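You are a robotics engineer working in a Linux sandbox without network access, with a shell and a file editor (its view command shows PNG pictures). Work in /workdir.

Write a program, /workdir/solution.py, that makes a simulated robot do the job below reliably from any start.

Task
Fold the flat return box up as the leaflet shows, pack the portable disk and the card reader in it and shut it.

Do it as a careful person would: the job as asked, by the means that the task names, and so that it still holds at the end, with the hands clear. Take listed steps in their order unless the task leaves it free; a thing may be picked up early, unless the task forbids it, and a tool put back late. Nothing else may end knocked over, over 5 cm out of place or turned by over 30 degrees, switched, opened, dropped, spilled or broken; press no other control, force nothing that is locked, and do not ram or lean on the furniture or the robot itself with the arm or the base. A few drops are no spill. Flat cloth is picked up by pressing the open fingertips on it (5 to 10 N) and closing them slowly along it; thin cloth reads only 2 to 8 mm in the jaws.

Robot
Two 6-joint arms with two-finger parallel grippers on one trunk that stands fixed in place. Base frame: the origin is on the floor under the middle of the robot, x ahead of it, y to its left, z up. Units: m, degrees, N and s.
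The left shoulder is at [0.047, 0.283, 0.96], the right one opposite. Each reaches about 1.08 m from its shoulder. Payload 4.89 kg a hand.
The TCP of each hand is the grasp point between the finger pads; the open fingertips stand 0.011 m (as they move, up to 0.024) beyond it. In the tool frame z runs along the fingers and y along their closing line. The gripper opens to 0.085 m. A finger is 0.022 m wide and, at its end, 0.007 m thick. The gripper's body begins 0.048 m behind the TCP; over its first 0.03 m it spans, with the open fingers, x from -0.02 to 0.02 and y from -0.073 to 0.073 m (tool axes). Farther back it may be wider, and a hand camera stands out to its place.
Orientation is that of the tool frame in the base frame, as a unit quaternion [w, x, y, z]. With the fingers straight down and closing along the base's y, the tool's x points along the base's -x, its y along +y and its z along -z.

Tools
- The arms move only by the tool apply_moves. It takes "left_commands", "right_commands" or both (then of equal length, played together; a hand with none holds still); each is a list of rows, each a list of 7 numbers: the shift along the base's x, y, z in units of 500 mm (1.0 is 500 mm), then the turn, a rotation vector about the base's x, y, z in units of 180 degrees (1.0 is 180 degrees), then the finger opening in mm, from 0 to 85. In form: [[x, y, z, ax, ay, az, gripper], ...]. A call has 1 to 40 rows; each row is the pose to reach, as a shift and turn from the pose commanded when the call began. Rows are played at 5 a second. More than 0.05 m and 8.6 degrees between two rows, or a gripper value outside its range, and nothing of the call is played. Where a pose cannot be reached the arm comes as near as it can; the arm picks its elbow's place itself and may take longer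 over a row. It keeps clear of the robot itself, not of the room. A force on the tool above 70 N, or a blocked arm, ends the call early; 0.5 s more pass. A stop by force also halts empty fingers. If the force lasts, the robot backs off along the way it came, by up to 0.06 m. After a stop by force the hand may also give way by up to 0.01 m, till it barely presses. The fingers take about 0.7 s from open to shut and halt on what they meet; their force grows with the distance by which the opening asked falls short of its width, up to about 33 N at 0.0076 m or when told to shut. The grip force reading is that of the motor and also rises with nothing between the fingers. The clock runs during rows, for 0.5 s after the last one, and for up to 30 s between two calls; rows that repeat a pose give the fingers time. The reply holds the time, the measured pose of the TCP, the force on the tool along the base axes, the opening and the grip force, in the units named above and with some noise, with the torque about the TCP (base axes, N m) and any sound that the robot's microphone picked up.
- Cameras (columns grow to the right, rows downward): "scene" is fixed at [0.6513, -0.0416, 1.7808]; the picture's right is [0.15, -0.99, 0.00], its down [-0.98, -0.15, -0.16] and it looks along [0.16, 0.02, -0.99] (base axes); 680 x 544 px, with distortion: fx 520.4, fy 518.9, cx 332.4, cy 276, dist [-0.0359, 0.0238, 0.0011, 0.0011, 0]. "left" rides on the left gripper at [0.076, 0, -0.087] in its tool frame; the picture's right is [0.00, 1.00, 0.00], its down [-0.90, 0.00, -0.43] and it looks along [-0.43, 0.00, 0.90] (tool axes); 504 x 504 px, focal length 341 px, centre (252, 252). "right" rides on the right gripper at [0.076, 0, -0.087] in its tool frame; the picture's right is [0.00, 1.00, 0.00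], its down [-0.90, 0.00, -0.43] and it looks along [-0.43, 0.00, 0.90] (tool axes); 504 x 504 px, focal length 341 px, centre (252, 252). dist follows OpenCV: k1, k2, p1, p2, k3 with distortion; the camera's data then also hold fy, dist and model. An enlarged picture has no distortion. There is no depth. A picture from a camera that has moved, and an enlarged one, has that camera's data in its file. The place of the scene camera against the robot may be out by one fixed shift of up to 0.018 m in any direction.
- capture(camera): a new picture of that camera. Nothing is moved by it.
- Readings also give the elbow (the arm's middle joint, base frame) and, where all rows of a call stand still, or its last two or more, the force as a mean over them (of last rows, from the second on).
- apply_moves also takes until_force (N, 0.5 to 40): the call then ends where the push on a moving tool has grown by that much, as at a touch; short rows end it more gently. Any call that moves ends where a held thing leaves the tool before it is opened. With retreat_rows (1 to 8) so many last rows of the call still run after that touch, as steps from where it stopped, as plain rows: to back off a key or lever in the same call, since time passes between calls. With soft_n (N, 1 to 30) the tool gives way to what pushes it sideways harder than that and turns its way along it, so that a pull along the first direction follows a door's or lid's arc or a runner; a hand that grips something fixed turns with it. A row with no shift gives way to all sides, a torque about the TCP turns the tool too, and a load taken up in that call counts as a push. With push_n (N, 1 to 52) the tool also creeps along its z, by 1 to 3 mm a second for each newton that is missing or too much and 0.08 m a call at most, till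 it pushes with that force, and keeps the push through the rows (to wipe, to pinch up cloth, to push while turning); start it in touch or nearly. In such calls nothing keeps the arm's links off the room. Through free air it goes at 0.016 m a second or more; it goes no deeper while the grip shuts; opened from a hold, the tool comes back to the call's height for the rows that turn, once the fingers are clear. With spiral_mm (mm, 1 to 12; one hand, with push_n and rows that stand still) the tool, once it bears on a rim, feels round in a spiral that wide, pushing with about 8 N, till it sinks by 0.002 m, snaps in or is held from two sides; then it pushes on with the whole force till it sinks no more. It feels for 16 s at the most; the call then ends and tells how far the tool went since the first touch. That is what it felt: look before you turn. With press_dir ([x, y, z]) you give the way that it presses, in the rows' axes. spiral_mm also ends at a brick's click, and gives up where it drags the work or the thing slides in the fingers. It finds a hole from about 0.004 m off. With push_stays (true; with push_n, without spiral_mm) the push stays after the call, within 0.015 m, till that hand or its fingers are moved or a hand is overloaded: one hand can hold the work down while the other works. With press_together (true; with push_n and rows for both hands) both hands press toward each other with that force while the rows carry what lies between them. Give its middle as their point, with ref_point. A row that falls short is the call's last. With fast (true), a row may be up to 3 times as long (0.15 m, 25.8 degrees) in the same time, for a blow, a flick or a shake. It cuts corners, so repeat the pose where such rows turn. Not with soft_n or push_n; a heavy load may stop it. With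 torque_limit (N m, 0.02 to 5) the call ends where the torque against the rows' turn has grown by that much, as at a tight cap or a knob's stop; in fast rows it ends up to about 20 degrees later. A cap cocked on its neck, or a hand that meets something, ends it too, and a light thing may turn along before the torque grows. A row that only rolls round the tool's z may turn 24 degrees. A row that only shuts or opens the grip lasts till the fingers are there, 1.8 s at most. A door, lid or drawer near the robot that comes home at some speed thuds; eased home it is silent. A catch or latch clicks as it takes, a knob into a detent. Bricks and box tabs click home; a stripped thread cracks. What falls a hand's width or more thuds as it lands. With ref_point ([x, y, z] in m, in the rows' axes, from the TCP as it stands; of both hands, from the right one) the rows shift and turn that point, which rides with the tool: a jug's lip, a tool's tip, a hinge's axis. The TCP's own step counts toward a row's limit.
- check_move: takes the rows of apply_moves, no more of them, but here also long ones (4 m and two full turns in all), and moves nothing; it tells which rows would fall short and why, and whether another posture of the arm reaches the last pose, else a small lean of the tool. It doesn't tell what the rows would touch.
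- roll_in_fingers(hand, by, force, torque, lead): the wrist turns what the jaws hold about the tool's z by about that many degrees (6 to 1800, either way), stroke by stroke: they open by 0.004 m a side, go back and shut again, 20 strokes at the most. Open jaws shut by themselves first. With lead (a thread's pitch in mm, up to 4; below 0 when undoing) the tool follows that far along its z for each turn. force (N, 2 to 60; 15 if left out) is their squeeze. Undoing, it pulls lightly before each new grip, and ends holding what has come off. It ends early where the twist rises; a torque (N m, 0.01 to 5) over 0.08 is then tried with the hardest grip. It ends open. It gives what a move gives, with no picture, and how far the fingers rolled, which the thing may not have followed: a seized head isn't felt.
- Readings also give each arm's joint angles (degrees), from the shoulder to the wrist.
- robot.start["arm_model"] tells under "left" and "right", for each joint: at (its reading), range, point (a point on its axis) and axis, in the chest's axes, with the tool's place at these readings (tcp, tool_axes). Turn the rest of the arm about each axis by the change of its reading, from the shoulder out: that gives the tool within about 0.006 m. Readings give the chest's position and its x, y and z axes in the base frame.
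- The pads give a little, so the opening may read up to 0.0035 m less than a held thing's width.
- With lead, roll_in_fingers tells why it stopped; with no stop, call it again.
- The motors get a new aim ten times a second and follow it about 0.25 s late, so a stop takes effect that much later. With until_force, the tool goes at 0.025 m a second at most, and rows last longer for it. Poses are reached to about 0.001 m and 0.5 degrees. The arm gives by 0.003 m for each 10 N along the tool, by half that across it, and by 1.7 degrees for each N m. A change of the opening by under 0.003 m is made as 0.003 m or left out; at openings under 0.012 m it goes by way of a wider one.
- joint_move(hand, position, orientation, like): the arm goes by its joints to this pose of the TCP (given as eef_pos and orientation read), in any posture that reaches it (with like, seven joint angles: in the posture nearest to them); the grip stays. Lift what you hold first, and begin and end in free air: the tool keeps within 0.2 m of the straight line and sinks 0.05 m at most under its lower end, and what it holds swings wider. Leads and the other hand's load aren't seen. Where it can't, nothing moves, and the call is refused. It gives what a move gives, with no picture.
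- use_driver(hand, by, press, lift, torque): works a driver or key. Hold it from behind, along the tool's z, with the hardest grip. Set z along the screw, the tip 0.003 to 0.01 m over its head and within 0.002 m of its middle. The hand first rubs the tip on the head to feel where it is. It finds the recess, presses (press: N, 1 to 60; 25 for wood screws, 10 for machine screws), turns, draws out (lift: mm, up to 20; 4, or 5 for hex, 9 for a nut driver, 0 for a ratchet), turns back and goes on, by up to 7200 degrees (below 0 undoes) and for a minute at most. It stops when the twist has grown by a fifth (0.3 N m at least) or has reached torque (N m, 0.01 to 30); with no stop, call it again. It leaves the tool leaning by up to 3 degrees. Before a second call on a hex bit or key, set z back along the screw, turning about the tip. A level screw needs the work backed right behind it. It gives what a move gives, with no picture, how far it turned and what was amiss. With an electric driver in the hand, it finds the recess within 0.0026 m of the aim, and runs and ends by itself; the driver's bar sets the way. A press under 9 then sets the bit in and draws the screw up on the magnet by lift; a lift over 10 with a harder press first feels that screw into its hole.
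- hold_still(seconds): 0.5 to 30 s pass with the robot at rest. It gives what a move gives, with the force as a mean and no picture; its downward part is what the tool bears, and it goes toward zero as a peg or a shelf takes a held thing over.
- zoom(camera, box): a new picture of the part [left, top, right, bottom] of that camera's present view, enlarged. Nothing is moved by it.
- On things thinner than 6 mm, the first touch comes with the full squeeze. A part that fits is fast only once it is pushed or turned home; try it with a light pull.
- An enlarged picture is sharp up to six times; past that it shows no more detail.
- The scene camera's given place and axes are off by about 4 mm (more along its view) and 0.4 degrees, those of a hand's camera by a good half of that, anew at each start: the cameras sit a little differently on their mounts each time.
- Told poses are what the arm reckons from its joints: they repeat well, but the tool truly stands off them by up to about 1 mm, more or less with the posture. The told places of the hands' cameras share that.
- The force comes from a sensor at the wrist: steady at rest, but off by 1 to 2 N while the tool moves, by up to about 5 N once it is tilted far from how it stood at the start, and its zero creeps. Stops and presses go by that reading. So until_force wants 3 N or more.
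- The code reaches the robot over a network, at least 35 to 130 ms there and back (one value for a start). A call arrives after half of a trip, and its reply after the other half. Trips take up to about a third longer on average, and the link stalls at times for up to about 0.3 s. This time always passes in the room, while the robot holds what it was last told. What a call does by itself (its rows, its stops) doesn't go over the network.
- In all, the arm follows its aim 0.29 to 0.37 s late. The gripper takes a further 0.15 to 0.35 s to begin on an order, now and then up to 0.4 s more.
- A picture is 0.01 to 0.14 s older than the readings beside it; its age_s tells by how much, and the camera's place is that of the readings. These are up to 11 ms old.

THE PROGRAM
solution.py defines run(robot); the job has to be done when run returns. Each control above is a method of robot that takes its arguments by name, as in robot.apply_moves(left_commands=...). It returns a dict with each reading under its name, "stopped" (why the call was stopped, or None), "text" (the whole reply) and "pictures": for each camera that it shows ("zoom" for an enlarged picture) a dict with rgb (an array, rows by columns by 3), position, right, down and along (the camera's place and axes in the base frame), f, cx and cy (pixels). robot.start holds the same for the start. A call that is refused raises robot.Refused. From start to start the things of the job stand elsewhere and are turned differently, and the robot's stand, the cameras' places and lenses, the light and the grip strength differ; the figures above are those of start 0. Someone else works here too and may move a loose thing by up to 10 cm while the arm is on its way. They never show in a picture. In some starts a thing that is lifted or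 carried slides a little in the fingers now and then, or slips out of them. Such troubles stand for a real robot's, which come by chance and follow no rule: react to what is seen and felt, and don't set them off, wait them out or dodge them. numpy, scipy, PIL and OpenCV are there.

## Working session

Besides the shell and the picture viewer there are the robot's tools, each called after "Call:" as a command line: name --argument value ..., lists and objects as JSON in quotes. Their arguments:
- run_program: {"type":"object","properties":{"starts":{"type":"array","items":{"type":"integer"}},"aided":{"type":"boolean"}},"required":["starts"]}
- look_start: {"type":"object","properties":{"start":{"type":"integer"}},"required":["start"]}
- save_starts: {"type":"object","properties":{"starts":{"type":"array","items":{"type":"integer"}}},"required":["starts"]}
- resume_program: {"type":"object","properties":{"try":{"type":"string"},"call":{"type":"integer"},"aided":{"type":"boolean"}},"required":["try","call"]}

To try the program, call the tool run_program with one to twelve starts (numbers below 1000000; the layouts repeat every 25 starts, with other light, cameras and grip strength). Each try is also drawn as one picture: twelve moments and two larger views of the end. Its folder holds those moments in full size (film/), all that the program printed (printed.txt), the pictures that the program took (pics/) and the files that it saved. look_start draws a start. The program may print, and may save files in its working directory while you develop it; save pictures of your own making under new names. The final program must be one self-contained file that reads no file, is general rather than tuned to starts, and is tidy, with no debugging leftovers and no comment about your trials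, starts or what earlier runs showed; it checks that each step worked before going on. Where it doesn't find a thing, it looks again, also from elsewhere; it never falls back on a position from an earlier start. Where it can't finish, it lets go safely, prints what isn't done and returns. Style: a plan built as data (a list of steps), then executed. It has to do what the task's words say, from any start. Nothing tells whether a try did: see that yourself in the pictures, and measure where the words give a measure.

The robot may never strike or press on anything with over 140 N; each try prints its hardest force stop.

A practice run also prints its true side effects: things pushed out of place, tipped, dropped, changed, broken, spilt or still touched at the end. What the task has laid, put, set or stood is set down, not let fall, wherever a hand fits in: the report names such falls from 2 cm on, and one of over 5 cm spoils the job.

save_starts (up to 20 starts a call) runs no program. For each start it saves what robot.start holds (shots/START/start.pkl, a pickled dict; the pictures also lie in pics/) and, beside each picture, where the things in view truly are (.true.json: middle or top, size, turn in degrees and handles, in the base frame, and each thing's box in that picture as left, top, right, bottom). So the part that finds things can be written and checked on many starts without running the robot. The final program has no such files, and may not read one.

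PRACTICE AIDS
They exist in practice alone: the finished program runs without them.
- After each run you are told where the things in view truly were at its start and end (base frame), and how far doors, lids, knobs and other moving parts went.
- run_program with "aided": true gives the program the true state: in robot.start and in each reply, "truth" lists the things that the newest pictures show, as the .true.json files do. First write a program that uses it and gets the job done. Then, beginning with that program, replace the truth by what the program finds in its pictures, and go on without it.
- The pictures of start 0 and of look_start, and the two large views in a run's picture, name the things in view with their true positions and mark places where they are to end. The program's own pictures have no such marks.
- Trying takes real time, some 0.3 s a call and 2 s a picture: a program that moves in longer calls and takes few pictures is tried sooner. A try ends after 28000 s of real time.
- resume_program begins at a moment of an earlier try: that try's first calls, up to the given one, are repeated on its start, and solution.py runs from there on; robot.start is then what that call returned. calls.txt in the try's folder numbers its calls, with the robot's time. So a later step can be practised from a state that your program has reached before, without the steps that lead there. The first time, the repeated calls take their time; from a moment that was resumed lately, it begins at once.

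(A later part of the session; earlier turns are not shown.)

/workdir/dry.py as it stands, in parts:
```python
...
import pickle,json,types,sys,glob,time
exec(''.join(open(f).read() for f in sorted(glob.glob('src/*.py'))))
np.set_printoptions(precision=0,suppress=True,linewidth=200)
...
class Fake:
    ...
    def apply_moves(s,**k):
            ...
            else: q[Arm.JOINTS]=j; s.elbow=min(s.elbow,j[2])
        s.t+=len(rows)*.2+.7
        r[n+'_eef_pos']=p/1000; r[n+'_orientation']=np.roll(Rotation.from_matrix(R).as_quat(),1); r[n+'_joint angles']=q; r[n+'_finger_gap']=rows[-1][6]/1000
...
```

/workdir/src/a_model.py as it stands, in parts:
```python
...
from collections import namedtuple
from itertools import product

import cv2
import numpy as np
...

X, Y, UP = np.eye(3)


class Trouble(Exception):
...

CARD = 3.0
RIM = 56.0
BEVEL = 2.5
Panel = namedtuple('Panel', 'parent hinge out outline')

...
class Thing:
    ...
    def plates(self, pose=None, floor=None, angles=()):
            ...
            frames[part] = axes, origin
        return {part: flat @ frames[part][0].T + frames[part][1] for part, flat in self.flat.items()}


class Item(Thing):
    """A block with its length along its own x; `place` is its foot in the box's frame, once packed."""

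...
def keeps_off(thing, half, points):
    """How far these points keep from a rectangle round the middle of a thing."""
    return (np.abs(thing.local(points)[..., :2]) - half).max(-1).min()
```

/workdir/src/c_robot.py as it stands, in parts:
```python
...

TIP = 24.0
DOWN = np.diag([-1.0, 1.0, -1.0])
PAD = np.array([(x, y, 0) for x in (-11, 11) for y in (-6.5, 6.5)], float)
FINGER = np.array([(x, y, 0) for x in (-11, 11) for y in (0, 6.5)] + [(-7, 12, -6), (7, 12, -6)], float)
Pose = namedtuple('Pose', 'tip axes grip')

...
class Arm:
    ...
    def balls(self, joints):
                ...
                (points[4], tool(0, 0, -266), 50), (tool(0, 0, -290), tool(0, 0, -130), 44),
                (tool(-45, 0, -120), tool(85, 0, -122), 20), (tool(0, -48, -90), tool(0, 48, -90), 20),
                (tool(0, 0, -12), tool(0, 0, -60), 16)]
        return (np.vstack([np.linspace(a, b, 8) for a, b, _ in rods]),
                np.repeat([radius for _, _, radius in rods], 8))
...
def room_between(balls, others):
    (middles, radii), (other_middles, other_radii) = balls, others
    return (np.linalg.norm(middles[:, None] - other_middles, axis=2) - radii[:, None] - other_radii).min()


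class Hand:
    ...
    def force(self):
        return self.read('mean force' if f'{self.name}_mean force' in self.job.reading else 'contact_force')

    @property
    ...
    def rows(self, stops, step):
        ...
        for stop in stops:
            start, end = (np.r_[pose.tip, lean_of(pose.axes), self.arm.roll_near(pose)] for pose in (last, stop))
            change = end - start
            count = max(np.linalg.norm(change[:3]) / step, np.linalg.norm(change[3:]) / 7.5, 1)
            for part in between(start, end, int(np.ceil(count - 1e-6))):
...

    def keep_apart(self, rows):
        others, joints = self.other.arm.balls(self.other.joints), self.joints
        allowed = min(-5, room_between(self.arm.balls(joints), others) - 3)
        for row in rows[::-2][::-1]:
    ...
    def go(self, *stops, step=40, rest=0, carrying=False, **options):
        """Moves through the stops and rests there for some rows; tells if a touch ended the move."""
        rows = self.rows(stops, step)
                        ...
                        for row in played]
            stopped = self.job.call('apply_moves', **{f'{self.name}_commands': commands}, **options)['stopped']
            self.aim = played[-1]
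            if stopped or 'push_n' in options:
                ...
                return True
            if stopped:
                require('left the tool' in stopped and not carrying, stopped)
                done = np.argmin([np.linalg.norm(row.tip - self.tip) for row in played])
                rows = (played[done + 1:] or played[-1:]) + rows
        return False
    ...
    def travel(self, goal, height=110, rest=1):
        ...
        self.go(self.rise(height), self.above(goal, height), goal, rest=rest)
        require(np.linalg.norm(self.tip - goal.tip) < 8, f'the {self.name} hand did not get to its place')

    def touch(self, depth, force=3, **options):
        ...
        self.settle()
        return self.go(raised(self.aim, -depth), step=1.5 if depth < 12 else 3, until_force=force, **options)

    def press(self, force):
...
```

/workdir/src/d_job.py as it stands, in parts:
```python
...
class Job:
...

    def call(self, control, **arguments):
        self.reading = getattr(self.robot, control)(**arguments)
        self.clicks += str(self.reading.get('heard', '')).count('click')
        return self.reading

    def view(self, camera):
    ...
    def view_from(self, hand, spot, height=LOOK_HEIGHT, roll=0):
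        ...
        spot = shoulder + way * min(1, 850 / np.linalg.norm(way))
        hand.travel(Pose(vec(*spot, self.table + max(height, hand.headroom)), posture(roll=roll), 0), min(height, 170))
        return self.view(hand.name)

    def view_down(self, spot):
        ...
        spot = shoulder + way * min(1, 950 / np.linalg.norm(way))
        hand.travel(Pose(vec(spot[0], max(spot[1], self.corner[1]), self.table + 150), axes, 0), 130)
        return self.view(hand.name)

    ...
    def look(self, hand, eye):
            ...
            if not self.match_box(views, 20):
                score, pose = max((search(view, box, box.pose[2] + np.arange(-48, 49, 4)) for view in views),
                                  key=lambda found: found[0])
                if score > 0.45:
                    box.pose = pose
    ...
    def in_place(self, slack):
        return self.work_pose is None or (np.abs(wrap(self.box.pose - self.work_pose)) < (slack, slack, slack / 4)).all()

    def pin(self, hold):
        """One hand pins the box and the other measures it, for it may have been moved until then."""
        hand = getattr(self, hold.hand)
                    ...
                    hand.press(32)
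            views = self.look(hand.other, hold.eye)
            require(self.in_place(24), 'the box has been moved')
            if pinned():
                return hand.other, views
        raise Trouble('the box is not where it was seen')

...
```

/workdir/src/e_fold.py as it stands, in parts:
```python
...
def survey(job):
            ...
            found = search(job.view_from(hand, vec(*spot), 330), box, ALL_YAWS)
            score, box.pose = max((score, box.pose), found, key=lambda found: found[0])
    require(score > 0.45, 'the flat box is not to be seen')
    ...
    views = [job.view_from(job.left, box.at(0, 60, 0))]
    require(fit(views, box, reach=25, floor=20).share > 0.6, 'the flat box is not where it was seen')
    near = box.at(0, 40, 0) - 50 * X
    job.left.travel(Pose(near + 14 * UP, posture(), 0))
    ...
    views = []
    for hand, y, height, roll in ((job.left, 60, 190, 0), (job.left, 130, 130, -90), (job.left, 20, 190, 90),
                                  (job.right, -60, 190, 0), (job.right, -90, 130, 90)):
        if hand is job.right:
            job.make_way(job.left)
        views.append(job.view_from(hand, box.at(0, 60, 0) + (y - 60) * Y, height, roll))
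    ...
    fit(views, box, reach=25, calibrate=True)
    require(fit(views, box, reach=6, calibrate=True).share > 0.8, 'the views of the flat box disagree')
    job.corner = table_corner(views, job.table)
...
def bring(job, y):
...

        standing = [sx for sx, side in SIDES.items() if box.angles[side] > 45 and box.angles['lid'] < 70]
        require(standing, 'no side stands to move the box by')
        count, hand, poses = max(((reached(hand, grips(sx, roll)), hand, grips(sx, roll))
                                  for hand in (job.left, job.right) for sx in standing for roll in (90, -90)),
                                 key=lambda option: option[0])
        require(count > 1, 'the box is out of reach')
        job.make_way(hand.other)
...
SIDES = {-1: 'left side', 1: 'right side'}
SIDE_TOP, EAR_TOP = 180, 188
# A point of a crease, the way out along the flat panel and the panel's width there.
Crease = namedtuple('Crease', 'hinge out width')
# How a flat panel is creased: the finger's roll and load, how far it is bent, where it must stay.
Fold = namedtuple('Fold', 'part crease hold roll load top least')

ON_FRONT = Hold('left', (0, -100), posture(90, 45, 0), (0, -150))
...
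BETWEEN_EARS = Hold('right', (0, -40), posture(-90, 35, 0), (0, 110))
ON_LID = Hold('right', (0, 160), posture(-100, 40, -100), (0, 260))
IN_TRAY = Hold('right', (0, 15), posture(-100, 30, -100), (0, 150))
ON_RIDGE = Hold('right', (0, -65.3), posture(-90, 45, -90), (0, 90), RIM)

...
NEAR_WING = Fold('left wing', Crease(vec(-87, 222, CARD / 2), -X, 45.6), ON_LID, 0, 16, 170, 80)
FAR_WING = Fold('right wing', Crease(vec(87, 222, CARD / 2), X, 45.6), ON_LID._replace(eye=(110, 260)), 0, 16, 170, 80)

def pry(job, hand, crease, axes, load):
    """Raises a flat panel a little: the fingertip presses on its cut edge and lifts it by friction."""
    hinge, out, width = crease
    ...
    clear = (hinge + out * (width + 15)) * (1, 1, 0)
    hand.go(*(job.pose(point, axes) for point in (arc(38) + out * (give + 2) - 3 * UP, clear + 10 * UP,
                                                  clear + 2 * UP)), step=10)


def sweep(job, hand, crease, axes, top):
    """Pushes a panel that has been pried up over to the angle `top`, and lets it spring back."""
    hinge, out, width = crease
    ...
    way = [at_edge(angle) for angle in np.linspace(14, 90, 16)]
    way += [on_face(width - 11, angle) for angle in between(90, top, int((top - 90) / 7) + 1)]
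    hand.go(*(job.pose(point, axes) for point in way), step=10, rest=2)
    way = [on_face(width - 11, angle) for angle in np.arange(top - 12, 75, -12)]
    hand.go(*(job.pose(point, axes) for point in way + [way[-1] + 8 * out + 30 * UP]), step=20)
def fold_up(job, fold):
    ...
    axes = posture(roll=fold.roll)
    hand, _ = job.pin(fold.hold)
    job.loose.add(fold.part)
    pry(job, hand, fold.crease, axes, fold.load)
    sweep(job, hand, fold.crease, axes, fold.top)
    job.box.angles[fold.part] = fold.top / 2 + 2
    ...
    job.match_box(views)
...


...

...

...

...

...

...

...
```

View /workdir/start0/pics/000_scene.png

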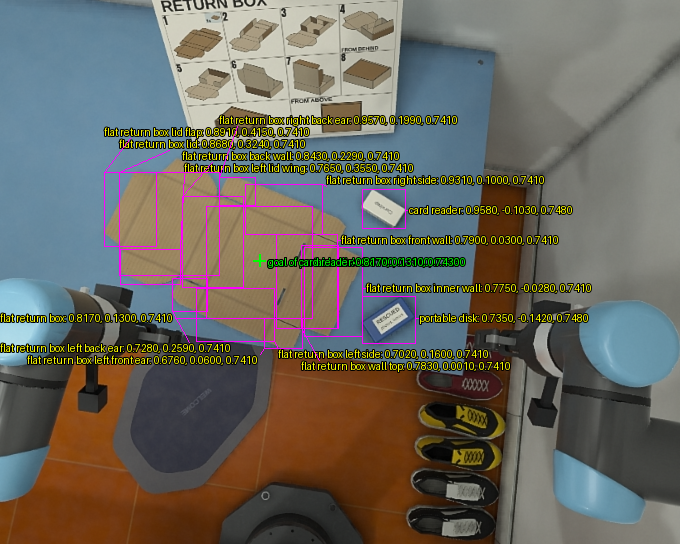

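```bash
cd /workdir && rm -rf src_pre && cp -r src src_pre && cat > tidy1.py <<'E'
def sub(f,*pairs):
    f='src/'+f; s=open(f).read()
    for a,b in zip(pairs[::2],pairs[1::2]):
        assert s.count(a)==1,(f,a,s.count(a)); s=s.replace(a,b)
    open(f,'w').write(s)
sub('a_model.py',
'''        return {part: flat @ frames[part][0].T + frames[part][1] for part, flat in self.flat.items()}
''','''        return {part: self.flat[part] @ axes.T + origin
                for part, (axes, origin) in frames.items() if part}
''',
'''    """A block with its length along its own x; `place` is its foot in the box's frame, once packed."""''',
'''    """A block, long in its own x.  Once it is packed, `place` is its foot in the box's frame."""''',
'''    return (np.abs(thing.local(points)[..., :2]) - half).max(-1).min()

''','''    return (np.abs(thing.local(points)[..., :2]) - half).max(-1).min()

''',
'''CARD = 3.0
RIM = 56.0
BEVEL = 2.5
''','''CARD = 3.0   # thickness of the board
RIM = 56.0   # height of the walls
BEVEL = 2.5  # rounding of the items' edges
''')
sub('b_vision.py',
'''    colours = view.colours
    own = colours[thing.colour] | colours['white'] if thing.colour == 'navy' else colours[thing.colour]
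    ground = colours['table'] | (colours['card'] & (thing.colour != 'card'))
    own, ground, main = (view.from_above(mask, height) for mask in (own, ground, colours[thing.colour]))
''','''    main = view.colours[thing.colour]
    # The navy disk carries a white label, and an item may lie in the box as well as on the table.
    own = main | (view.colours['white'] & (thing.colour == 'navy'))
    ground = view.colours['table'] | (view.colours['card'] & (thing.colour != 'card'))
    main, own, ground = (view.from_above(mask, height) for mask in (main, own, ground))
''',
'''
        def mean(image, mask):
            return cv2.filter2D(image, -1, np.float32(mask / mask.sum()), borderType=cv2.BORDER_CONSTANT)

        within, around = mean(own, inside), mean(ground, ring)
''','''        within, around = mean_under(own, inside), mean_under(ground, ring)
''',
'''np.minimum(1, mean(main, inside) / 0.2)''','''np.minimum(1, mean_under(main, inside) / 0.2)''',
'''def search(view, thing, yaws):''','''def mean_under(image, mask):
    """The mean of an image under a mask, for each place of the mask."""
    return cv2.filter2D(image, -1, np.float32(mask / mask.sum()), borderType=cv2.BORDER_CONSTANT)


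def search(view, thing, yaws):''',
'''    normals = along[:, ::-1] * (1, -1) / np.maximum(np.linalg.norm(along, axis=1, keepdims=True), 1e-9)
''','''    along /= np.maximum(np.linalg.norm(along, axis=1, keepdims=True), 1e-9)
    normals = along[:, ::-1] * (1, -1)
''',
'''    units = [max(1, 0.8 * view.focal[0] / np.linalg.norm(thing.at(0, 0, 0) - view.position)) for view in views]
''','''    units = [max(1, 0.8 * view.focal[0] / np.linalg.norm(thing.at(0, 0, 0) - view.position))
             for view in views]
''',
'''            ((view.project(blend @ corners, varied.get(view.camera)) - pixels) * normals).sum(1) / unit
            for view, unit, (blend, pixels, normals, _) in zip(views, units, edges)])
''','''            np.sum((view.project(blend @ corners, varied.get(view.camera)) - pixels) * normals, 1)
            / unit for view, unit, (blend, pixels, normals, _) in zip(views, units, edges)])
''',
'''        slopes = np.column_stack([(misses(state + step) - miss) / 0.05 for step in 0.05 * np.eye(len(state))])
''','''        slopes = np.column_stack([(misses(state + nudge) - miss) / 0.05
                                  for nudge in 0.05 * np.eye(len(state))])
''',
'''            step = np.linalg.solve(stiffness, (prior - state) / spread ** 2 - slopes.T @ (weight * miss))
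''','''            pull = (prior - state) / spread ** 2 - slopes.T @ (weight * miss)
            step = np.linalg.solve(stiffness, pull)
''',
'''        rise = [np.min(counts[i:i + 8]) - np.max(counts[i - 8:i]) for i in range(8, len(grid) * 2 // 5)]
''','''        rise = [counts[i:i + 8].min() - counts[i - 8:i].max() for i in range(8, len(grid) * 2 // 5)]
''')
sub('c_robot.py',
'''TIP = 24.0
''','''TIP = 24.0  # from the TCP to the closed fingertips
''',
'''PAD = np.array([(x, y, 0) for x in (-11, 11) for y in (-6.5, 6.5)], float)
FINGER = np.array([(x, y, 0) for x in (-11, 11) for y in (0, 6.5)] + [(-7, 12, -6), (7, 12, -6)], float)
''','''# Corners of both shut pads and of one finger, from the tip and in the tool's axes.
PAD = vec(*product((-11, 11), (-6.5, 6.5), [0]))
FINGER = vec(*product((-11, 11), (0, 6.5), [0]), (-7, 12, -6), (7, 12, -6))
''',
'''                (tool(-45, 0, -120), tool(85, 0, -122), 20), (tool(0, -48, -90), tool(0, 48, -90), 20),
                (tool(0, 0, -12), tool(0, 0, -60), 16)]
''','''                (tool(-45, 0, -120), tool(85, 0, -122), 20),
                (tool(0, -48, -90), tool(0, 48, -90), 20), (tool(0, 0, -12), tool(0, 0, -60), 16)]
''',
'''    return (np.linalg.norm(middles[:, None] - other_middles, axis=2) - radii[:, None] - other_radii).min()
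''','''    distances = np.linalg.norm(middles[:, None] - other_middles, axis=2)
    return (distances - radii[:, None] - other_radii).min()
''',
'''        return self.read('mean force' if f'{self.name}_mean force' in self.job.reading else 'contact_force')
''','''        steady = f'{self.name}_mean force' in self.job.reading
        return self.read('mean force' if steady else 'contact_force')
''',
'''            start, end = (np.r_[pose.tip, lean_of(pose.axes), self.arm.roll_near(pose)] for pose in (last, stop))
''','''            start, end = (np.r_[pose.tip, lean_of(pose.axes), self.arm.roll_near(pose)]
                          for pose in (last, stop))
''',
'''        """Moves through the stops and rests there for some rows; tells if a touch ended the move."""''',
'''        """Moves through the stops and rests for some rows; tells if a touch ended the move."""''',
'''            stopped = self.job.call('apply_moves', **{f'{self.name}_commands': commands}, **options)['stopped']
''','''            stopped = self.job.move(**{f'{self.name}_commands': commands}, **options)
''',
'''            if stopped:
                require('left the tool' in stopped and not carrying, stopped)
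''','''            if stopped:
                # Card that slides off the fingers ends a call too; the rest is then played.
                require('left the tool' in stopped and not carrying, stopped)
''',
'''        require(np.linalg.norm(self.tip - goal.tip) < 8, f'the {self.name} hand did not get to its place')
''','''        require(np.linalg.norm(self.tip - goal.tip) < 8, f'the {self.name} hand fell short')
''',
'''        return self.go(raised(self.aim, -depth), step=1.5 if depth < 12 else 3, until_force=force, **options)
''','''        step = 1.5 if depth < 12 else 3
        return self.go(raised(self.aim, -depth), step=step, until_force=force, **options)
''',
'''    def keep_apart(self, rows):
''','''    def keep_apart(self, rows):
        """Refuses rows that would bring this arm against the other one."""
''')
sub('d_job.py',
'''    def call(self, control, **arguments):
        self.reading = getattr(self.robot, control)(**arguments)
        self.clicks += str(self.reading.get('heard', '')).count('click')
        return self.reading
''','''    def move(self, **arguments):
        """Plays rows and counts the clicks heard; tells why the move was stopped, if it was."""
        self.reading = self.robot.apply_moves(**arguments)
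        self.clicks += str(self.reading.get('heard', '')).count('click')
        return self.reading['stopped']
''',
'''        hand.travel(Pose(vec(*spot, self.table + max(height, hand.headroom)), posture(roll=roll), 0), min(height, 170))
''','''        place = vec(*spot, self.table + max(height, hand.headroom))
        hand.travel(Pose(place, posture(roll=roll), 0), min(height, 170))
''',
'''        hand.travel(Pose(vec(spot[0], max(spot[1], self.corner[1]), self.table + 150), axes, 0), 130)
''','''        place = vec(spot[0], max(spot[1], self.corner[1]), self.table + 150)
        hand.travel(Pose(place, axes, 0), 130)
''',
'''                score, pose = max((search(view, box, box.pose[2] + np.arange(-48, 49, 4)) for view in views),
                                  key=lambda found: found[0])
''','''                yaws = box.pose[2] + np.arange(-48, 49, 4)
                score, pose = max((search(view, box, yaws) for view in views), key=first)
''',
'''        return self.work_pose is None or (np.abs(wrap(self.box.pose - self.work_pose)) < (slack, slack, slack / 4)).all()
''','''        """Whether the box lies where it is to be worked, once such a place has been chosen."""
        if self.work_pose is None:
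            return True
        return (np.abs(wrap(self.box.pose - self.work_pose)) < (slack, slack, slack / 4)).all()
''',
'''        """One hand pins the box and the other measures it, for it may have been moved until then."""''',
'''        """One hand pins the box, then the other measures it; gives that free hand."""''',
'''            views = self.look(hand.other, hold.eye)
''','''            self.look(hand.other, hold.eye)
''','''                return hand.other, views
''','''                return hand.other
''')
sub('a_model.py','''from itertools import product
''','''from itertools import product
from operator import itemgetter
''','''X, Y, UP = np.eye(3)
''','''X, Y, UP = np.eye(3)
first = itemgetter(0)
''')
sub('b_vision.py','''    weights, first = [], 0''','''    weights, start = [], 0''','''hull = first + cv2''','''hull = start + cv2''','''        first += len(plate)''','''        start += len(plate)''')
sub('e_fold.py',
'''max((score, box.pose), found, key=lambda found: found[0])''','''max((score, box.pose), found, key=first)''',
'''    require(fit(views, box, reach=25, floor=20).share > 0.6, 'the flat box is not where it was seen')
''','''    require(fit(views, box, reach=25, floor=20).share > 0.6, 'the flat box is not where it was')
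''',
'''    for hand, y, height, roll in ((job.left, 60, 190, 0), (job.left, 130, 130, -90), (job.left, 20, 190, 90),
                                  (job.right, -60, 190, 0), (job.right, -90, 130, 90)):
''','''    for hand, y, height, roll in ((job.left, 60, 190, 0), (job.left, 130, 130, -90),
                                  (job.left, 20, 190, 90), (job.right, -60, 190, 0),
                                  (job.right, -90, 130, 90)):
''',
'''.share > 0.8, 'the views of the flat box disagree')''','''.share > 0.8, 'the views of the box disagree')''',
'''        standing = [sx for sx, side in SIDES.items() if box.angles[side] > 45 and box.angles['lid'] < 70]
        require(standing, 'no side stands to move the box by')
        count, hand, poses = max(((reached(hand, grips(sx, roll)), hand, grips(sx, roll))
                                  for hand in (job.left, job.right) for sx in standing for roll in (90, -90)),
                                 key=lambda option: option[0])
''','''        standing = [sx for sx, side in SIDES.items() if box.angles[side] > 45]
        require(standing and box.angles['lid'] < 70, 'no side stands free to move the box by')
        options = [(reached(hand, grips(sx, roll)), hand, grips(sx, roll))
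                   for hand, sx, roll in product((job.left, job.right), standing, (90, -90))]
        count, hand, poses = max(options, key=first)
''',
'''SIDE_TOP, EAR_TOP = 180, 188
''','''# A crease springs back to about half of the angle that it is bent to, so panels are bent far over.
SIDE_BEND, EAR_BEND = 180, 188
''',
'''# How a flat panel is creased: the finger's roll and load, how far it is bent, where it must stay.
Fold = namedtuple('Fold', 'part crease hold roll load top least')
''','''# How a flat panel is creased: the finger's roll and load, how far it is bent, where it must stay.
Fold = namedtuple('Fold', 'part crease hold roll load bend least')
''',
'''ON_LID = Hold('right', (0, 160), posture(-100, 40, -100), (0, 260))
''','''ON_LID = Hold('right', (0, 160), posture(-100, 40, -100), (0, 260))
BY_FAR_WING = ON_LID._replace(eye=(110, 260))
''',
'''ON_LID._replace(eye=(110, 260)), 0, 16''','''BY_FAR_WING, 0, 16''',
'''    """Raises a flat panel a little: the fingertip presses on its cut edge and lifts it by friction."""''',
'''    """Raises a flat panel a little: a fingertip presses on its edge and lifts it by friction."""''',
'''    hand.go(*(job.pose(point, axes) for point in (arc(38) + out * (give + 2) - 3 * UP, clear + 10 * UP,
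                                                  clear + 2 * UP)), step=10)
''','''    away = arc(38) + out * (give + 2) - 3 * UP, clear + 10 * UP, clear + 2 * UP
    hand.go(*(job.pose(point, axes) for point in away), step=10)
''',
'''def sweep(job, hand, crease, axes, top):
    """Pushes a panel that has been pried up over to the angle `top`, and lets it spring back."""''',
'''def sweep(job, hand, crease, axes, bend):
    """Pushes a panel that has been pried up over to the angle `bend`, and lets it spring back."""''',
'''between(90, top, int((top - 90) / 7) + 1)''','''between(90, bend, int((bend - 90) / 7) + 1)''',
'''np.arange(top - 12, 75, -12)''','''np.arange(bend - 12, 75, -12)''',
'''    hand, _ = job.pin(fold.hold)''','''    hand = job.pin(fold.hold)''',
'''axes, fold.top)
    job.box.angles[fold.part] = fold.top / 2 + 2''','''axes, fold.bend)
    job.box.angles[fold.part] = fold.bend / 2 + 2''',
'''    require(least > 15 and job.box.angles[fold.part] > fold.least, f'the {fold.part} did not stay up')
''','''    require(least > 15 and job.box.angles[fold.part] > fold.least, f'the {fold.part} fell back')
''',
'''        working = [worker.solve(job.pose(crease.hinge + crease.out * out + up * UP, posture(roll=roll)))
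                   for out, up in ((72, 0), (-35, 15), (72, 110))]
''','''        stops = [crease.hinge + crease.out * by + up * UP for by, up in ((72, 0), (-35, 15), (72, 110))]
        working = [worker.solve(job.pose(stop, posture(roll=roll))) for stop in stops]
'''.replace("stops = [crease.hinge + crease.out * by + up * UP for by, up in ((72, 0), (-35, 15), (72, 110))]","stops = crease.hinge + vec((72 * sx, 0, 0), (-35 * sx, 0, 15), (72 * sx, 0, 110))"),
'''            hold = Hold(holder.name, (-15 * sx, y * sy), posture(90 * sy + spin, 40, 90 * sy + spin), eye)
''','''            toward = 90 * sy + spin
            hold = Hold(holder.name, (-15 * sx, y * sy), posture(toward, 40, toward), eye)
''',
'''                room = min(room_between(holder.arm.balls(held), worker.balls(joints)) for joints in working)
''','''                room = min(room_between(holder.arm.balls(held), worker.balls(joints))
                           for joints in working)
''',
'''13, SIDE_TOP, 62)''','''13, SIDE_BEND, 62)''',
'''max(options, key=lambda option: option[0])[1])''','''max(options, key=first)[1])''',
'''    hand, _ = job.pin(hold)''','''    hand = job.pin(hold)''',
'''        hinge = vec(sx * (91.5 + (height + 12) * heading(min(box.angles[SIDES[sx]], 86))[0]), 73.2 * sy, height)
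''','''        leaning = (height + 12) * np.cos(np.radians(min(box.angles[SIDES[sx]], 86)))
        hinge = vec(sx * (91.5 + leaning), 73.2 * sy, height)
''',
'''        hand.go(*map(at, between(-55, EAR_TOP, 20)), *[at(EAR_TOP)] * 2, *map(at, np.arange(140, 65, -15)))
''','''        hand.go(*map(at, [*between(-55, EAR_BEND, 20), EAR_BEND, EAR_BEND, *range(140, 65, -15)]))
''',
'''    hand, _ = job.pin(BETWEEN_EARS)''','''    hand = job.pin(BETWEEN_EARS)''',
'''    right, _ = job.pin(FROM_BACK)''','''    right = job.pin(FROM_BACK)''',
'''    first = rolling_pose(job, *states[0])
    right.travel(moved(first, box.axes @ (0, -60, -9)), rest=0)
    right.go(first, step=8, rest=1)
''','''    under = rolling_pose(job, *states[0])
    right.travel(moved(under, box.axes @ (0, -60, -9)), rest=0)
    right.go(under, step=8, rest=1)
''',
'''        right.go(*(rolling_pose(job, *state) for state in between(start, end, count)), step=10, rest=1)
''','''        poses = [rolling_pose(job, *state) for state in between(start, end, count)]
        right.go(*poses, step=10, rest=1)
''',
'''    right.set_jaws(12, rest=3)
    axes = posture(45, 25, -45)
''','''    # One hand presses on the ridge while the other squeezes the double wall until both tabs click.
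    right.set_jaws(12, rest=3)
    axes = posture(45, 25, -45)
''',
'''    return vec(0, 76.5, CARD / 2) + 52.9 * slope(wall) + along * slope(wall + lid) + off * slope(wall + lid - 90)
''','''    crease = vec(0, 76.5, CARD / 2) + 52.9 * slope(wall)
    return crease + along * slope(wall + lid) + off * slope(wall + lid - 90)
''',
'''def on_flap(wall, lid, flap, along, off=0):
    return on_lid(wall, lid, 143.1) + along * slope(wall + lid + flap) + off * slope(wall + lid + flap - 90)
''','''def on_flap(wall, lid, flap, along):
    return on_lid(wall, lid, LID_LENGTH) + along * slope(wall + lid + flap)
''',
'''# The lid's angle, how far along it the upper finger bears, and the hand's tilt.
''','''LID_LENGTH = 143.1
# The lid's angle, how far along it the upper finger bears, and the hand's tilt.
''',
'''    """Creases the back wall by lifting the lid at its flap; a slight pull keeps the lid straight."""''',
'''    """Creases the back wall by lifting the lid at its flap; a pull keeps the lid straight."""''',
'''    hand, _ = job.pin(IN_TRAY)
    wall, lid, flap = box.angles['back wall'], box.angles['lid'], np.clip(box.angles['flap'], 55, 75)
''','''    hand = job.pin(IN_TRAY)
    wall, lid = box.angles['back wall'], box.angles['lid']
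    flap = np.clip(box.angles['flap'], 55, 75)
''',
'''    """Pushes the lid over from behind, tucks its flap in behind the front wall and presses it down."""''',
'''    """Pushes the lid over, tucks its flap in behind the front wall and presses it down."""''',
'''    left, _ = job.pin(ON_RIDGE)''','''    left = job.pin(ON_RIDGE)''',
'''        return job.pose(on_lid(wall, 0, 143.1, 1.5) - 25 * slope(70) - 11 * slope(160), posture(90, 20, -90))
''','''        point = on_lid(wall, 0, LID_LENGTH, 1.5) - 25 * slope(70) - 11 * slope(160)
        return job.pose(point, posture(90, 20, -90))
''',
'''        return job.pose(on_lid(90, lid, along, 1.5) + axes @ (0, -grip / 2, shortening(grip)), axes, grip)
''','''        point = on_lid(90, lid, along, 1.5) + axes @ (0, -grip / 2, shortening(grip))
        return job.pose(point, axes, grip)
''',
'''    left.go(*(on_its_face(*state) for state in between((72, 0, 118, 20), (90, 0, 70, 35), 8)),
            *(on_its_face(*state) for state in between((90, 0, 70, 35), (90, 58, 55, 40), 14)), step=15, rest=2)
''','''    states = [*between((72, 0, 118, 20), (90, 0, 70, 35), 8),
              *between((90, 0, 70, 35), (90, 58, 55, 40), 14)]
    left.go(*(on_its_face(*state) for state in states), step=15, rest=2)
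''',
'''    right.ease_off(22)
    right.go(*via(ON_RIDGE.axes, (-115, 75), (-115, 135)), raised(astride(*TUCKING[0]), 25), step=20)
    right.go(astride(*TUCKING[0]), astride(*TUCKING[1]), step=8, rest=1)
''','''    # The right hand takes the lid over, and the left one backs the box while the flap goes in.
    over, bearing_on = astride(*TUCKING[0]), astride(*TUCKING[1])
    right.ease_off(22)
    right.go(*via(ON_RIDGE.axes, (-115, 75), (-115, 135)), raised(over, 25), step=20)
    right.go(over, bearing_on, step=8, rest=1)
''',
'''    states = through(TUCKING[1:], 3)
    require(not right.go(*(astride(*state) for state in states[:-3]), step=3, until_force=16), 'the flap did not go in')
    right.go(*(astride(*state) for state in states[-3:]), step=2, rest=3, until_force=25)
''','''    poses = [astride(*state) for state in through(TUCKING[1:], 3)]
    require(not right.go(*poses[:-3], step=3, until_force=16), 'the flap did not go in')
    right.go(*poses[-3:], step=2, rest=3, until_force=25)
''',
'''    if not (job.match_box(views) and job.measure(views, 'lid', 0, 96)[0] > 82 and box.angles['back wall'] > 80):
''','''    if not (job.match_box(views) and job.measure(views, 'lid', 0, 96)[0] > 82
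            and box.angles['back wall'] > 80):
''')
sub('g_pack.py',
'''        score, pose = search(job.view('scene') if spot is None else job.view_down(vec(*spot)), item, HALF_YAWS)
''','''        view = job.view('scene') if spot is None else job.view_down(vec(*spot))
        score, pose = search(view, item, HALF_YAWS)
''',
'''    """The most upright grasp that the arm reaches and that leaves the fingers room, if there is one."""''',
'''    """The most upright grasp that the arm reaches and that leaves the fingers room, or None."""''',
'''        if ((item.outline(shift)[:, :2].min(0) > job.corner + 8).all() and clear_of_others(job, item, swept, 6)
                and keeps_off(job.box, TRAY, swept) > 4 and good(shift)):
''','''        on_table = (item.outline(shift)[:, :2].min(0) > job.corner + 8).all()
        if (on_table and clear_of_others(job, item, swept, 6)
                and keeps_off(job.box, TRAY, swept) > 4 and good(shift)):
''',
'''        if has_room(job, item, start) and reaches(hand, raised(start, 90), start, moved(start, shift)):
''','''        stop = moved(start, shift)
        if has_room(job, item, start) and reaches(hand, raised(start, 90), start, stop):
''',
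'''        start, stop = (Pose(touch + (by - bulge(axes, outward)) * outward, axes, 0) for by in (-8, length))
''','''        start, stop = (Pose(touch + (by - bulge(axes, outward)) * outward, axes, 0)
                       for by in (-8, length))
''',
'''            slide(job, item, lambda shift: out_of_the_way(job, item, shift, 12) and find_grasp(job, item, shift))
''','''            slide(job, item, lambda shift: (out_of_the_way(job, item, shift, 12)
                                            and find_grasp(job, item, shift)))
''',
'''            slide(job, item, lambda shift: find_grasp(job, item, shift) and find_grasp(job, item, 0.75 * shift))
''','''            slide(job, item, lambda shift: (find_grasp(job, item, shift)
                                            and find_grasp(job, item, 0.75 * shift)))
''',
'''            expected = item.pose
            if fit([job.view('right')], item, reach=8).share > 0.6 and (np.abs(item.pose - expected) < 5).all():
''','''            expected = item.pose
            match = fit([job.view('right')], item, reach=8)
            if match.share > 0.6 and (np.abs(item.pose - expected) < 5).all():
''',
'''                    require(abs(hand.gap + 1.5 - item.width) < 4, f'the {item.name} is not between the fingers')
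''','''                    require(abs(hand.gap + 1.5 - item.width) < 4,
                            f'the {item.name} is not between the fingers')
''',
'''            start, stop = (job.pose((sx * (near - 11 + by), y.mean(), 9), axes) for by in (-8, shift))
''','''            start, stop = (job.pose((sx * (near - 11 + by), y.mean(), 9), axes)
                           for by in (-8, shift))
''',
'''TRAY = vec(93, 79)
CARRY_HEIGHT = 72.0
LONG_TILT = 55.0
SURE, LIKELY = 0.58, 0.48
''','''TRAY = vec(93, 79)         # half the tray's outer size
CARRY_HEIGHT = 72.0
LONG_TILT = 55.0           # the hand's lean for the longest reach
SURE, LIKELY = 0.58, 0.48  # scores of the search for an item
''')
E
python3 tidy1.py && awk 'length>100{print FILENAME": "FNR": "length}' src/*.py
cat > cmp.py <<'E'
import sys,re,pickle
d=sys.argv[1]; s=open('dry.py').read().replace("glob.glob('src/*.py')",f"glob.glob('{d}/*.py')").replace("        s.t+=len(rows)*.2+.7","        ALL.append((n,np.array(rows),{a:b for a,b in k.items() if 'commands' not in a})); s.t+=len(rows)*.2+.7")
ALL=[]; sys.argv=['x','0','8','9','17','22']; exec(s); pickle.dump(ALL,open(f'/tmp/{d}.pkl','wb'))
E
python3 cmp.py src_pre >/dev/null; python3 cmp.py src; python3 - <<'E'
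import pickle,numpy as np
a,b=(pickle.load(open(f'/tmp/{d}.pkl','rb')) for d in('src_pre','src'))
print(len(a),len(b),all(x[0]==y[0] and x[2]==y[2] and x[1].shape==y[1].shape and np.allclose(x[1],y[1],atol=1e-7) for x,y in zip(a,b)))
E
```

```text
start 0
start 8
start 9
      slide card reader [813. -44. -60.] -> [828. -70. -60.]
start 17
      slide card reader [ 961. -164.   97.] -> [ 931. -168.   97.]
start 22
      slide card reader [816. -12. 162.] -> [801. -60. 162.]Traceback (most recent call last):
  File "/workdir/cmp.py", line 3, in <module>
    ALL=[]; sys.argv=['x','0','8','9','17','22']; exec(s); pickle.dump(ALL,open(f'/tmp/{d}.pkl','wb'))
                                                                           ~~~~^^^^^^^^^^^^^^^^^^^^^^
OSError: [Errno 36] File name too long: "/tmp/{'stopped': None, 'text': 'clock: 0.0\\nleft_eef_pos: [0.5387, 0.3679, 1.0676]\\nleft_orientation: [0.0, 0.0, 1.0, 0.0]\\nleft_contact_force: [0.0, 0.0, 0.0]\\nleft_ft_torque: [0.0, 0.0, 0.0]\\nleft_finger_gap: 0.0853\\nleft_finger_force: 0.1\\nleft_joint angles: [-10.0, -3.0, 0.0, 104.0, 101.0, 90.0, -10.0]\\nleft_elbow: [0.0389, 0.409, 1.384]\\nright_eef_pos: [0.6686, -0.1574, 0.9929]\\nright_orientation: [0.001, 0.001, 1.0, 0.0]\\nright_contact_force: [0.0, 0.0, 0.0]\\nright_ft_torque: [0.0, 0.0, 0.0]\\nright_finger_gap: 0.0853\\nright_finger_force: 0.1\\nright_joint angles: [11.7, 24.1, 0.0, 82.6, 106.8, 90.0, 11.7]\\nright_elbow: [0.2289, -0.378, 1.3478]\\nchest position: [0.0001, -0.0001, 0.96]\\nchest axes: [[1.0, -0.0004, 0.0], [0.0004, 1.0, 0.0], [0.0, 0.0, 1.0]]', 'clock': 0.0, 'left_eef_pos': [0.5387, 0.3679, 1.0676], 'left_orientation': [0.0, 0.0, 1.0, 0.0], 'left_contact_force': [0.0, 0.0, 0.0], 'left_ft_torque': [0.0, 0.0, 0.0], 'left_finger_gap': 0.0853, 'left_finger_force':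 0.1, 'left_joint angles': [-10.0, -3.0, 0.0, 104.0, 101.0, 90.0, -10.0], 'left_elbow': [0.0389, 0.409, 1.384], 'right_eef_pos': [0.6686, -0.1574, 0.9929], 'right_orientation': [0.001, 0.001, 1.0, 0.0], 'right_contact_force': [0.0, 0.0, 0.0], 'right_ft_torque': [0.0, 0.0, 0.0], 'right_finger_gap': 0.0853, 'right_finger_force': 0.1, 'right_joint angles': [11.7, 24.1, 0.0, 82.6, 106.8, 90.0, 11.7], 'right_elbow': [0.2289, -0.378, 1.3478], 'chest position': [0.0001, -0.0001, 0.96], 'chest axes': [[1.0, -0.0004, 0.0], [0.0004, 1.0, 0.0], [0.0, 0.0, 1.0]], 'pictures': {'scene': {'position': array([1., 0., 2.]), 'right': array([ 0., -1.,  0.]), 'down': array([-1., -0., -0.]), 'along': array([ 0.,  0., -1.]), 'f': 548.5, 'cx': 332.4, 'cy': 276.0, 'fy': 546.9, 'dist': array([-0.,  0.,  0.,  0.,  0.]), 'model': 'radial', 'age_s': 0.093, 'rgb': array([[[106, 141, 167],\n        [103, 138, 165],\n        [105, 140, 165],\n        ...,\n        [174, 182, 178],\n        [175, 183, 179],\n        [175, 182, 180]],\n\n       [[105, 141, 167],\n        [103, 138, 164],\n        [103, 139, 165],\n        ...,\n        [175, 183, 179],\n        [176, 184, 180],\n        [177, 184, 180]],\n\n       [[105, 141, 166],\n        [104, 140, 165],\n        [105, 141, 166],\n        ...,\n        [176, 184, 180],\n        [176, 184, 180],\n        [176, 183, 180]],\n\n       ...,\n\n       [[ 54,  56,  57],\n        [ 54,  55,  57],\n        [ 54,  56,  57],\n        ...,\n        [ 69,  72,  70],\n        [ 68,  71,  69],\n        [ 68,  70,  69]],\n\n       [[ 52,  54,  55],\n        [ 54,  56,  57],\n        [ 53,  56,  56],\n        ...,\n        [ 67,  70,  69],\n        [ 67,  70,  69],\n        [ 69,  71,  70]],\n\n       [[ 53,  54,  55],\n        [ 54,  55,  56],\n        [ 53,  56,  56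],\n        ...,\n        [ 69,  72,  70],\n        [ 68,  70,  69],\n        [ 68,  71,  69]]], shape=(544, 680, 3), dtype=uint8)}, 'right': {'position': array([ 1., -0.,  1.]), 'right': array([ 0.,  1., -0.]), 'down': array([ 1., -0.,  0.]), 'along': array([ 0., -0., -1.]), 'f': 341.2, 'cx': 252.0, 'cy': 252.0, 'age_s': 0.052, 'rgb': array([[[140, 136, 132],\n        [156, 152, 148],\n        [160, 156, 150],\n        ...,\n        [ 82,  81,  95],\n        [ 82,  82,  96],\n        [ 80,  81,  95]],\n\n       [[155, 151, 145],\n        [156, 153, 147],\n        [159, 155, 150],\n        ...,\n        [ 81,  81,  95],\n        [ 81,  81,  95],\n        [ 81,  82,  95]],\n\n       [[155, 149, 143],\n        [156, 152, 145],\n        [158, 154, 148],\n        ...,\n        [ 83,  82,  97],\n        [ 80,  81,  94],\n        [ 79,  81,  94]],\n\n       ...,\n\n       [[ 38,  38,  35],\n        [218, 218, 213],\n        [195, 193, 188],\n        ...,\n        [255, 255, 248],\n        [255, 255, 248],\n        [255, 255, 246]],\n\n       [[213, 212, 209],\n        [204, 203, 199],\n        [193, 191, 186],\n        ...,\n        [255, 255, 248],\n        [255, 254, 247],\n        [255, 255, 246]],\n\n       [[188, 187, 183],\n        [194, 192, 189],\n        [199, 197, 192],\n        ...,\n        [255, 254, 247],\n        [255, 255, 247],\n        [255, 255, 246]]], shape=(504, 504, 3), dtype=uint8)}, 'left': {'position': array([0., 0., 1.]), 'right': array([-0.,  1.,  0.]), 'down': array([1., 0., 0.]), 'along': array([ 0.,  0., -1.]), 'f': 341.2, 'cx': 252.0, 'cy': 252.0, 'age_s': 0.026, 'rgb': array([[[ 85,  47,   4],\n        [ 91,  51,   9],\n        [ 92,  52,   9],\n        ...,\n        [127,  73,  23],\n        [126,  73,  24],\n        [126,  74,  24]],\n\n       [[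 89,  50,   8],\n        [ 93,  53,  11],\n        [ 92,  52,  10],\n        ...,\n        [127,  73,  23],\n        [125,  73,  24],\n        [125,  73,  23]],\n\n       [[ 88,  49,   9],\n        [ 90,  51,   9],\n        [ 90,  51,   9],\n        ...,\n        [126,  72,  23],\n        [125,  72,  23],\n        [126,  73,  23]],\n\n       ...,\n\n       [[186, 208, 207],\n        [187, 209, 208],\n        [187, 209, 208],\n        ...,\n        [ 92, 139, 170],\n        [ 93, 140, 171],\n        [ 93, 139, 171]],\n\n       [[188, 208, 208],\n        [189, 209, 210],\n        [189, 211, 210],\n        ...,\n        [ 92, 138, 169],\n        [ 93, 140, 171],\n        [ 92, 137, 169]],\n\n       [[190, 211, 210],\n        [190, 211, 210],\n        [192, 213, 212],\n        ...,\n        [ 92, 137, 169],\n        [ 92, 137, 170],\n        [ 94, 138, 170]]], shape=(504, 504, 3), dtype=uint8)}}, 'arm_model': {'left': {'at': [-9.96, -3.01, 0.0, 104.0, 100.98, 90.0, -9.97], 'range': [[-170.0, 170.0], [-95.0, 112.0], [0.0, 0.0], [2.0, 164.0], [-66.0, 273.0], [-170.0, 170.0], [-175.0, 175.0]], 'point': [[0.06, 0.42, 0.0], [0.0839, 0.2841, 0.0], [0.0839, 0.2841, 0.0], [0.0392, 0.4092, 0.4244], [0.4182, 0.4758, 0.3497], [0.4402, 0.3507, 0.3497], [0.5387, 0.368, 0.2497]], 'axis': [[0.0, 0.0, -1.0], [-0.173, 0.9849, 0.0], [0.0, 0.0, 0.0], [-0.173, 0.9849, 0.0], [0.173, -0.9849, 0.0], [0.9849, 0.173, -0.0002], [0.0002, 0.0, 1.0]], 'slides': [False, False, False, False, False, False, False], 'tcp': [0.5387, 0.368, 0.1076], 'tool_axes': [[-1.0, 0.0001, 0.0002], [0.0001, 1.0, 0.0], [-0.0002, 0.0, -1.0]]}, 'right': {'at': [11.72, 24.13, 0.0, 82.62, 106.83, 90.03, 11.75], 'range': [[-170.0, 170.0], [-95.0, 112.0], [0.0, 0.0], [2.0, 164.0], [-66.0, 273.0], [-170.0, 170.0], [-175.0, 175.0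]], 'point': [[0.06, -0.42, 0.0], [0.032, -0.2849, 0.0], [0.032, -0.2849, 0.0], [0.2287, -0.3779, 0.3879], [0.5962, -0.3016, 0.2749], [0.5704, -0.1773, 0.2749], [0.6685, -0.157, 0.1751]], 'axis': [[0.0, 0.0, 1.0], [-0.2031, 0.9792, 0.0], [0.0, 0.0, 0.0], [-0.2031, 0.9792, 0.0], [0.2031, -0.9792, 0.0], [-0.9792, -0.2031, -0.0015], [0.0016, -0.0003, -1.0]], 'slides': [False, False, False, False, False, False, False], 'tcp': [0.6687, -0.157, 0.033], 'tool_axes': [[-1.0, 0.0005, -0.0016], [0.0005, 1.0, -0.0003], [0.0016, -0.0003, -1.0]]}}}.pkl"
Traceback (most recent call last):
  File "/workdir/cmp.py", line 3, in <module>
    ALL=[]; sys.argv=['x','0','8','9','17','22']; exec(s); pickle.dump(ALL,open(f'/tmp/{d}.pkl','wb'))
                                                                           ~~~~^^^^^^^^^^^^^^^^^^^^^^
OSError: [Errno 36] File name too long: "/tmp/{'stopped': None, 'text': 'clock: 0.0\\nleft_eef_pos: [0.5387, 0.3679, 1.0676]\\nleft_orientation: [0.0, 0.0, 1.0, 0.0]\\nleft_contact_force: [0.0, 0.0, 0.0]\\nleft_ft_torque: [0.0, 0.0, 0.0]\\nleft_finger_gap: 0.0853\\nleft_finger_force: 0.1\\nleft_joint angles: [-10.0, -3.0, 0.0, 104.0, 101.0, 90.0, -10.0]\\nleft_elbow: [0.0389, 0.409, 1.384]\\nright_eef_pos: [0.6686, -0.1574, 0.9929]\\nright_orientation: [0.001, 0.001, 1.0, 0.0]\\nright_contact_force: [0.0, 0.0, 0.0]\\nright_ft_torque: [0.0, 0.0, 0.0]\\nright_finger_gap: 0.0853\\nright_finger_force: 0.1\\nright_joint angles: [11.7, 24.1, 0.0, 82.6, 106.8, 90.0, 11.7]\\nright_elbow: [0.2289, -0.378, 1.3478]\\nchest position: [0.0001, -0.0001, 0.96]\\nchest axes: [[1.0, -0.0004, 0.0], [0.0004, 1.0, 0.0], [0.0, 0.0, 1.0]]', 'clock': 0.0, 'left_eef_pos': [0.5387, 0.3679, 1.0676], 'left_orientation': [0.0, 0.0, 1.0, 0.0], 'left_contact_force': [0.0, 0.0, 0.0],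 'left_ft_torque': [0.0, 0.0, 0.0], 'left_finger_gap': 0.0853, 'left_finger_force': 0.1, 'left_joint angles': [-10.0, -3.0, 0.0, 104.0, 101.0, 90.0, -10.0], 'left_elbow': [0.0389, 0.409, 1.384], 'right_eef_pos': [0.6686, -0.1574, 0.9929], 'right_orientation': [0.001, 0.001, 1.0, 0.0], 'right_contact_force': [0.0, 0.0, 0.0], 'right_ft_torque': [0.0, 0.0, 0.0], 'right_finger_gap': 0.0853, 'right_finger_force': 0.1, 'right_joint angles': [11.7, 24.1, 0.0, 82.6, 106.8, 90.0, 11.7], 'right_elbow': [0.2289, -0.378, 1.3478], 'chest position': [0.0001, -0.0001, 0.96], 'chest axes': [[1.0, -0.0004, 0.0], [0.0004, 1.0, 0.0], [0.0, 0.0, 1.0]], 'pictures': {'scene': {'position': array([1., 0., 2.]), 'right': array([ 0., -1.,  0.]), 'down': array([-1., -0., -0.]), 'along': array([ 0.,  0., -1.]), 'f': 548.5, 'cx': 332.4, 'cy': 276.0, 'fy': 546.9, 'dist': array([-0.,  0.,  0.,  0.,  0.]), 'model': 'radial', 'age_s': 0.093, 'rgb': array([[[106, 141, 167],\n        [103, 138, 165],\n        [105, 140, 165],\n        ...,\n        [174, 182, 178],\n        [175, 183, 179],\n        [175, 182, 180]],\n\n       [[105, 141, 167],\n        [103, 138, 164],\n        [103, 139, 165],\n        ...,\n        [175, 183, 179],\n        [176, 184, 180],\n        [177, 184, 180]],\n\n       [[105, 141, 166],\n        [104, 140, 165],\n        [105, 141, 166],\n        ...,\n        [176, 184, 180],\n        [176, 184, 180],\n        [176, 183, 180]],\n\n       ...,\n\n       [[ 54,  56,  57],\n        [ 54,  55,  57],\n        [ 54,  56,  57],\n        ...,\n        [ 69,  72,  70],\n        [ 68,  71,  69],\n        [ 68,  70,  69]],\n\n       [[ 52,  54,  55],\n        [ 54,  56,  57],\n        [ 53,  56,  56],\n        ...,\n        [ 67,  70,  69],\n        [ 67,  70,  69],\n        [ 69,  71,  70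]],\n\n       [[ 53,  54,  55],\n        [ 54,  55,  56],\n        [ 53,  56,  56],\n        ...,\n        [ 69,  72,  70],\n        [ 68,  70,  69],\n        [ 68,  71,  69]]], shape=(544, 680, 3), dtype=uint8)}, 'right': {'position': array([ 1., -0.,  1.]), 'right': array([ 0.,  1., -0.]), 'down': array([ 1., -0.,  0.]), 'along': array([ 0., -0., -1.]), 'f': 341.2, 'cx': 252.0, 'cy': 252.0, 'age_s': 0.052, 'rgb': array([[[140, 136, 132],\n        [156, 152, 148],\n        [160, 156, 150],\n        ...,\n        [ 82,  81,  95],\n        [ 82,  82,  96],\n        [ 80,  81,  95]],\n\n       [[155, 151, 145],\n        [156, 153, 147],\n        [159, 155, 150],\n        ...,\n        [ 81,  81,  95],\n        [ 81,  81,  95],\n        [ 81,  82,  95]],\n\n       [[155, 149, 143],\n        [156, 152, 145],\n        [158, 154, 148],\n        ...,\n        [ 83,  82,  97],\n        [ 80,  81,  94],\n        [ 79,  81,  94]],\n\n       ...,\n\n       [[ 38,  38,  35],\n        [218, 218, 213],\n        [195, 193, 188],\n        ...,\n        [255, 255, 248],\n        [255, 255, 248],\n        [255, 255, 246]],\n\n       [[213, 212, 209],\n        [204, 203, 199],\n        [193, 191, 186],\n        ...,\n        [255, 255, 248],\n        [255, 254, 247],\n        [255, 255, 246]],\n\n       [[188, 187, 183],\n        [194, 192, 189],\n        [199, 197, 192],\n        ...,\n        [255, 254, 247],\n        [255, 255, 247],\n        [255, 255, 246]]], shape=(504, 504, 3), dtype=uint8)}, 'left': {'position': array([0., 0., 1.]), 'right': array([-0.,  1.,  0.]), 'down': array([1., 0., 0.]), 'along': array([ 0.,  0., -1.]), 'f': 341.2, 'cx': 252.0, 'cy': 252.0, 'age_s': 0.026, 'rgb': array([[[ 85,  47,   4],\n        [ 91,  51,   9],\n        [ 92,  52,   9],\n        ...,\n        [127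,  73,  23],\n        [126,  73,  24],\n        [126,  74,  24]],\n\n       [[ 89,  50,   8],\n        [ 93,  53,  11],\n        [ 92,  52,  10],\n        ...,\n        [127,  73,  23],\n        [125,  73,  24],\n        [125,  73,  23]],\n\n       [[ 88,  49,   9],\n        [ 90,  51,   9],\n        [ 90,  51,   9],\n        ...,\n        [126,  72,  23],\n        [125,  72,  23],\n        [126,  73,  23]],\n\n       ...,\n\n       [[186, 208, 207],\n        [187, 209, 208],\n        [187, 209, 208],\n        ...,\n        [ 92, 139, 170],\n        [ 93, 140, 171],\n        [ 93, 139, 171]],\n\n       [[188, 208, 208],\n        [189, 209, 210],\n        [189, 211, 210],\n        ...,\n        [ 92, 138, 169],\n        [ 93, 140, 171],\n        [ 92, 137, 169]],\n\n       [[190, 211, 210],\n        [190, 211, 210],\n        [192, 213, 212],\n        ...,\n        [ 92, 137, 169],\n        [ 92, 137, 170],\n        [ 94, 138, 170]]], shape=(504, 504, 3), dtype=uint8)}}, 'arm_model': {'left': {'at': [-9.96, -3.01, 0.0, 104.0, 100.98, 90.0, -9.97], 'range': [[-170.0, 170.0], [-95.0, 112.0], [0.0, 0.0], [2.0, 164.0], [-66.0, 273.0], [-170.0, 170.0], [-175.0, 175.0]], 'point': [[0.06, 0.42, 0.0], [0.0839, 0.2841, 0.0], [0.0839, 0.2841, 0.0], [0.0392, 0.4092, 0.4244], [0.4182, 0.4758, 0.3497], [0.4402, 0.3507, 0.3497], [0.5387, 0.368, 0.2497]], 'axis': [[0.0, 0.0, -1.0], [-0.173, 0.9849, 0.0], [0.0, 0.0, 0.0], [-0.173, 0.9849, 0.0], [0.173, -0.9849, 0.0], [0.9849, 0.173, -0.0002], [0.0002, 0.0, 1.0]], 'slides': [False, False, False, False, False, False, False], 'tcp': [0.5387, 0.368, 0.1076], 'tool_axes': [[-1.0, 0.0001, 0.0002], [0.0001, 1.0, 0.0], [-0.0002, 0.0, -1.0]]}, 'right': {'at': [11.72, 24.13, 0.0, 82.62, 106.83, 90.03, 11.75], 'range': [[-170.0, 170.0], [-95.0, 112.0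], [0.0, 0.0], [2.0, 164.0], [-66.0, 273.0], [-170.0, 170.0], [-175.0, 175.0]], 'point': [[0.06, -0.42, 0.0], [0.032, -0.2849, 0.0], [0.032, -0.2849, 0.0], [0.2287, -0.3779, 0.3879], [0.5962, -0.3016, 0.2749], [0.5704, -0.1773, 0.2749], [0.6685, -0.157, 0.1751]], 'axis': [[0.0, 0.0, 1.0], [-0.2031, 0.9792, 0.0], [0.0, 0.0, 0.0], [-0.2031, 0.9792, 0.0], [0.2031, -0.9792, 0.0], [-0.9792, -0.2031, -0.0015], [0.0016, -0.0003, -1.0]], 'slides': [False, False, False, False, False, False, False], 'tcp': [0.6687, -0.157, 0.033], 'tool_axes': [[-1.0, 0.0005, -0.0016], [0.0005, 1.0, -0.0003], [0.0016, -0.0003, -1.0]]}}}.pkl"
Traceback (most recent call last):
  File "<stdin>", line 2, in <module>
  File "<stdin>", line 2, in <genexpr>
FileNotFoundError: [Errno 2] No such file or directory: '/tmp/src_pre.pkl'
```

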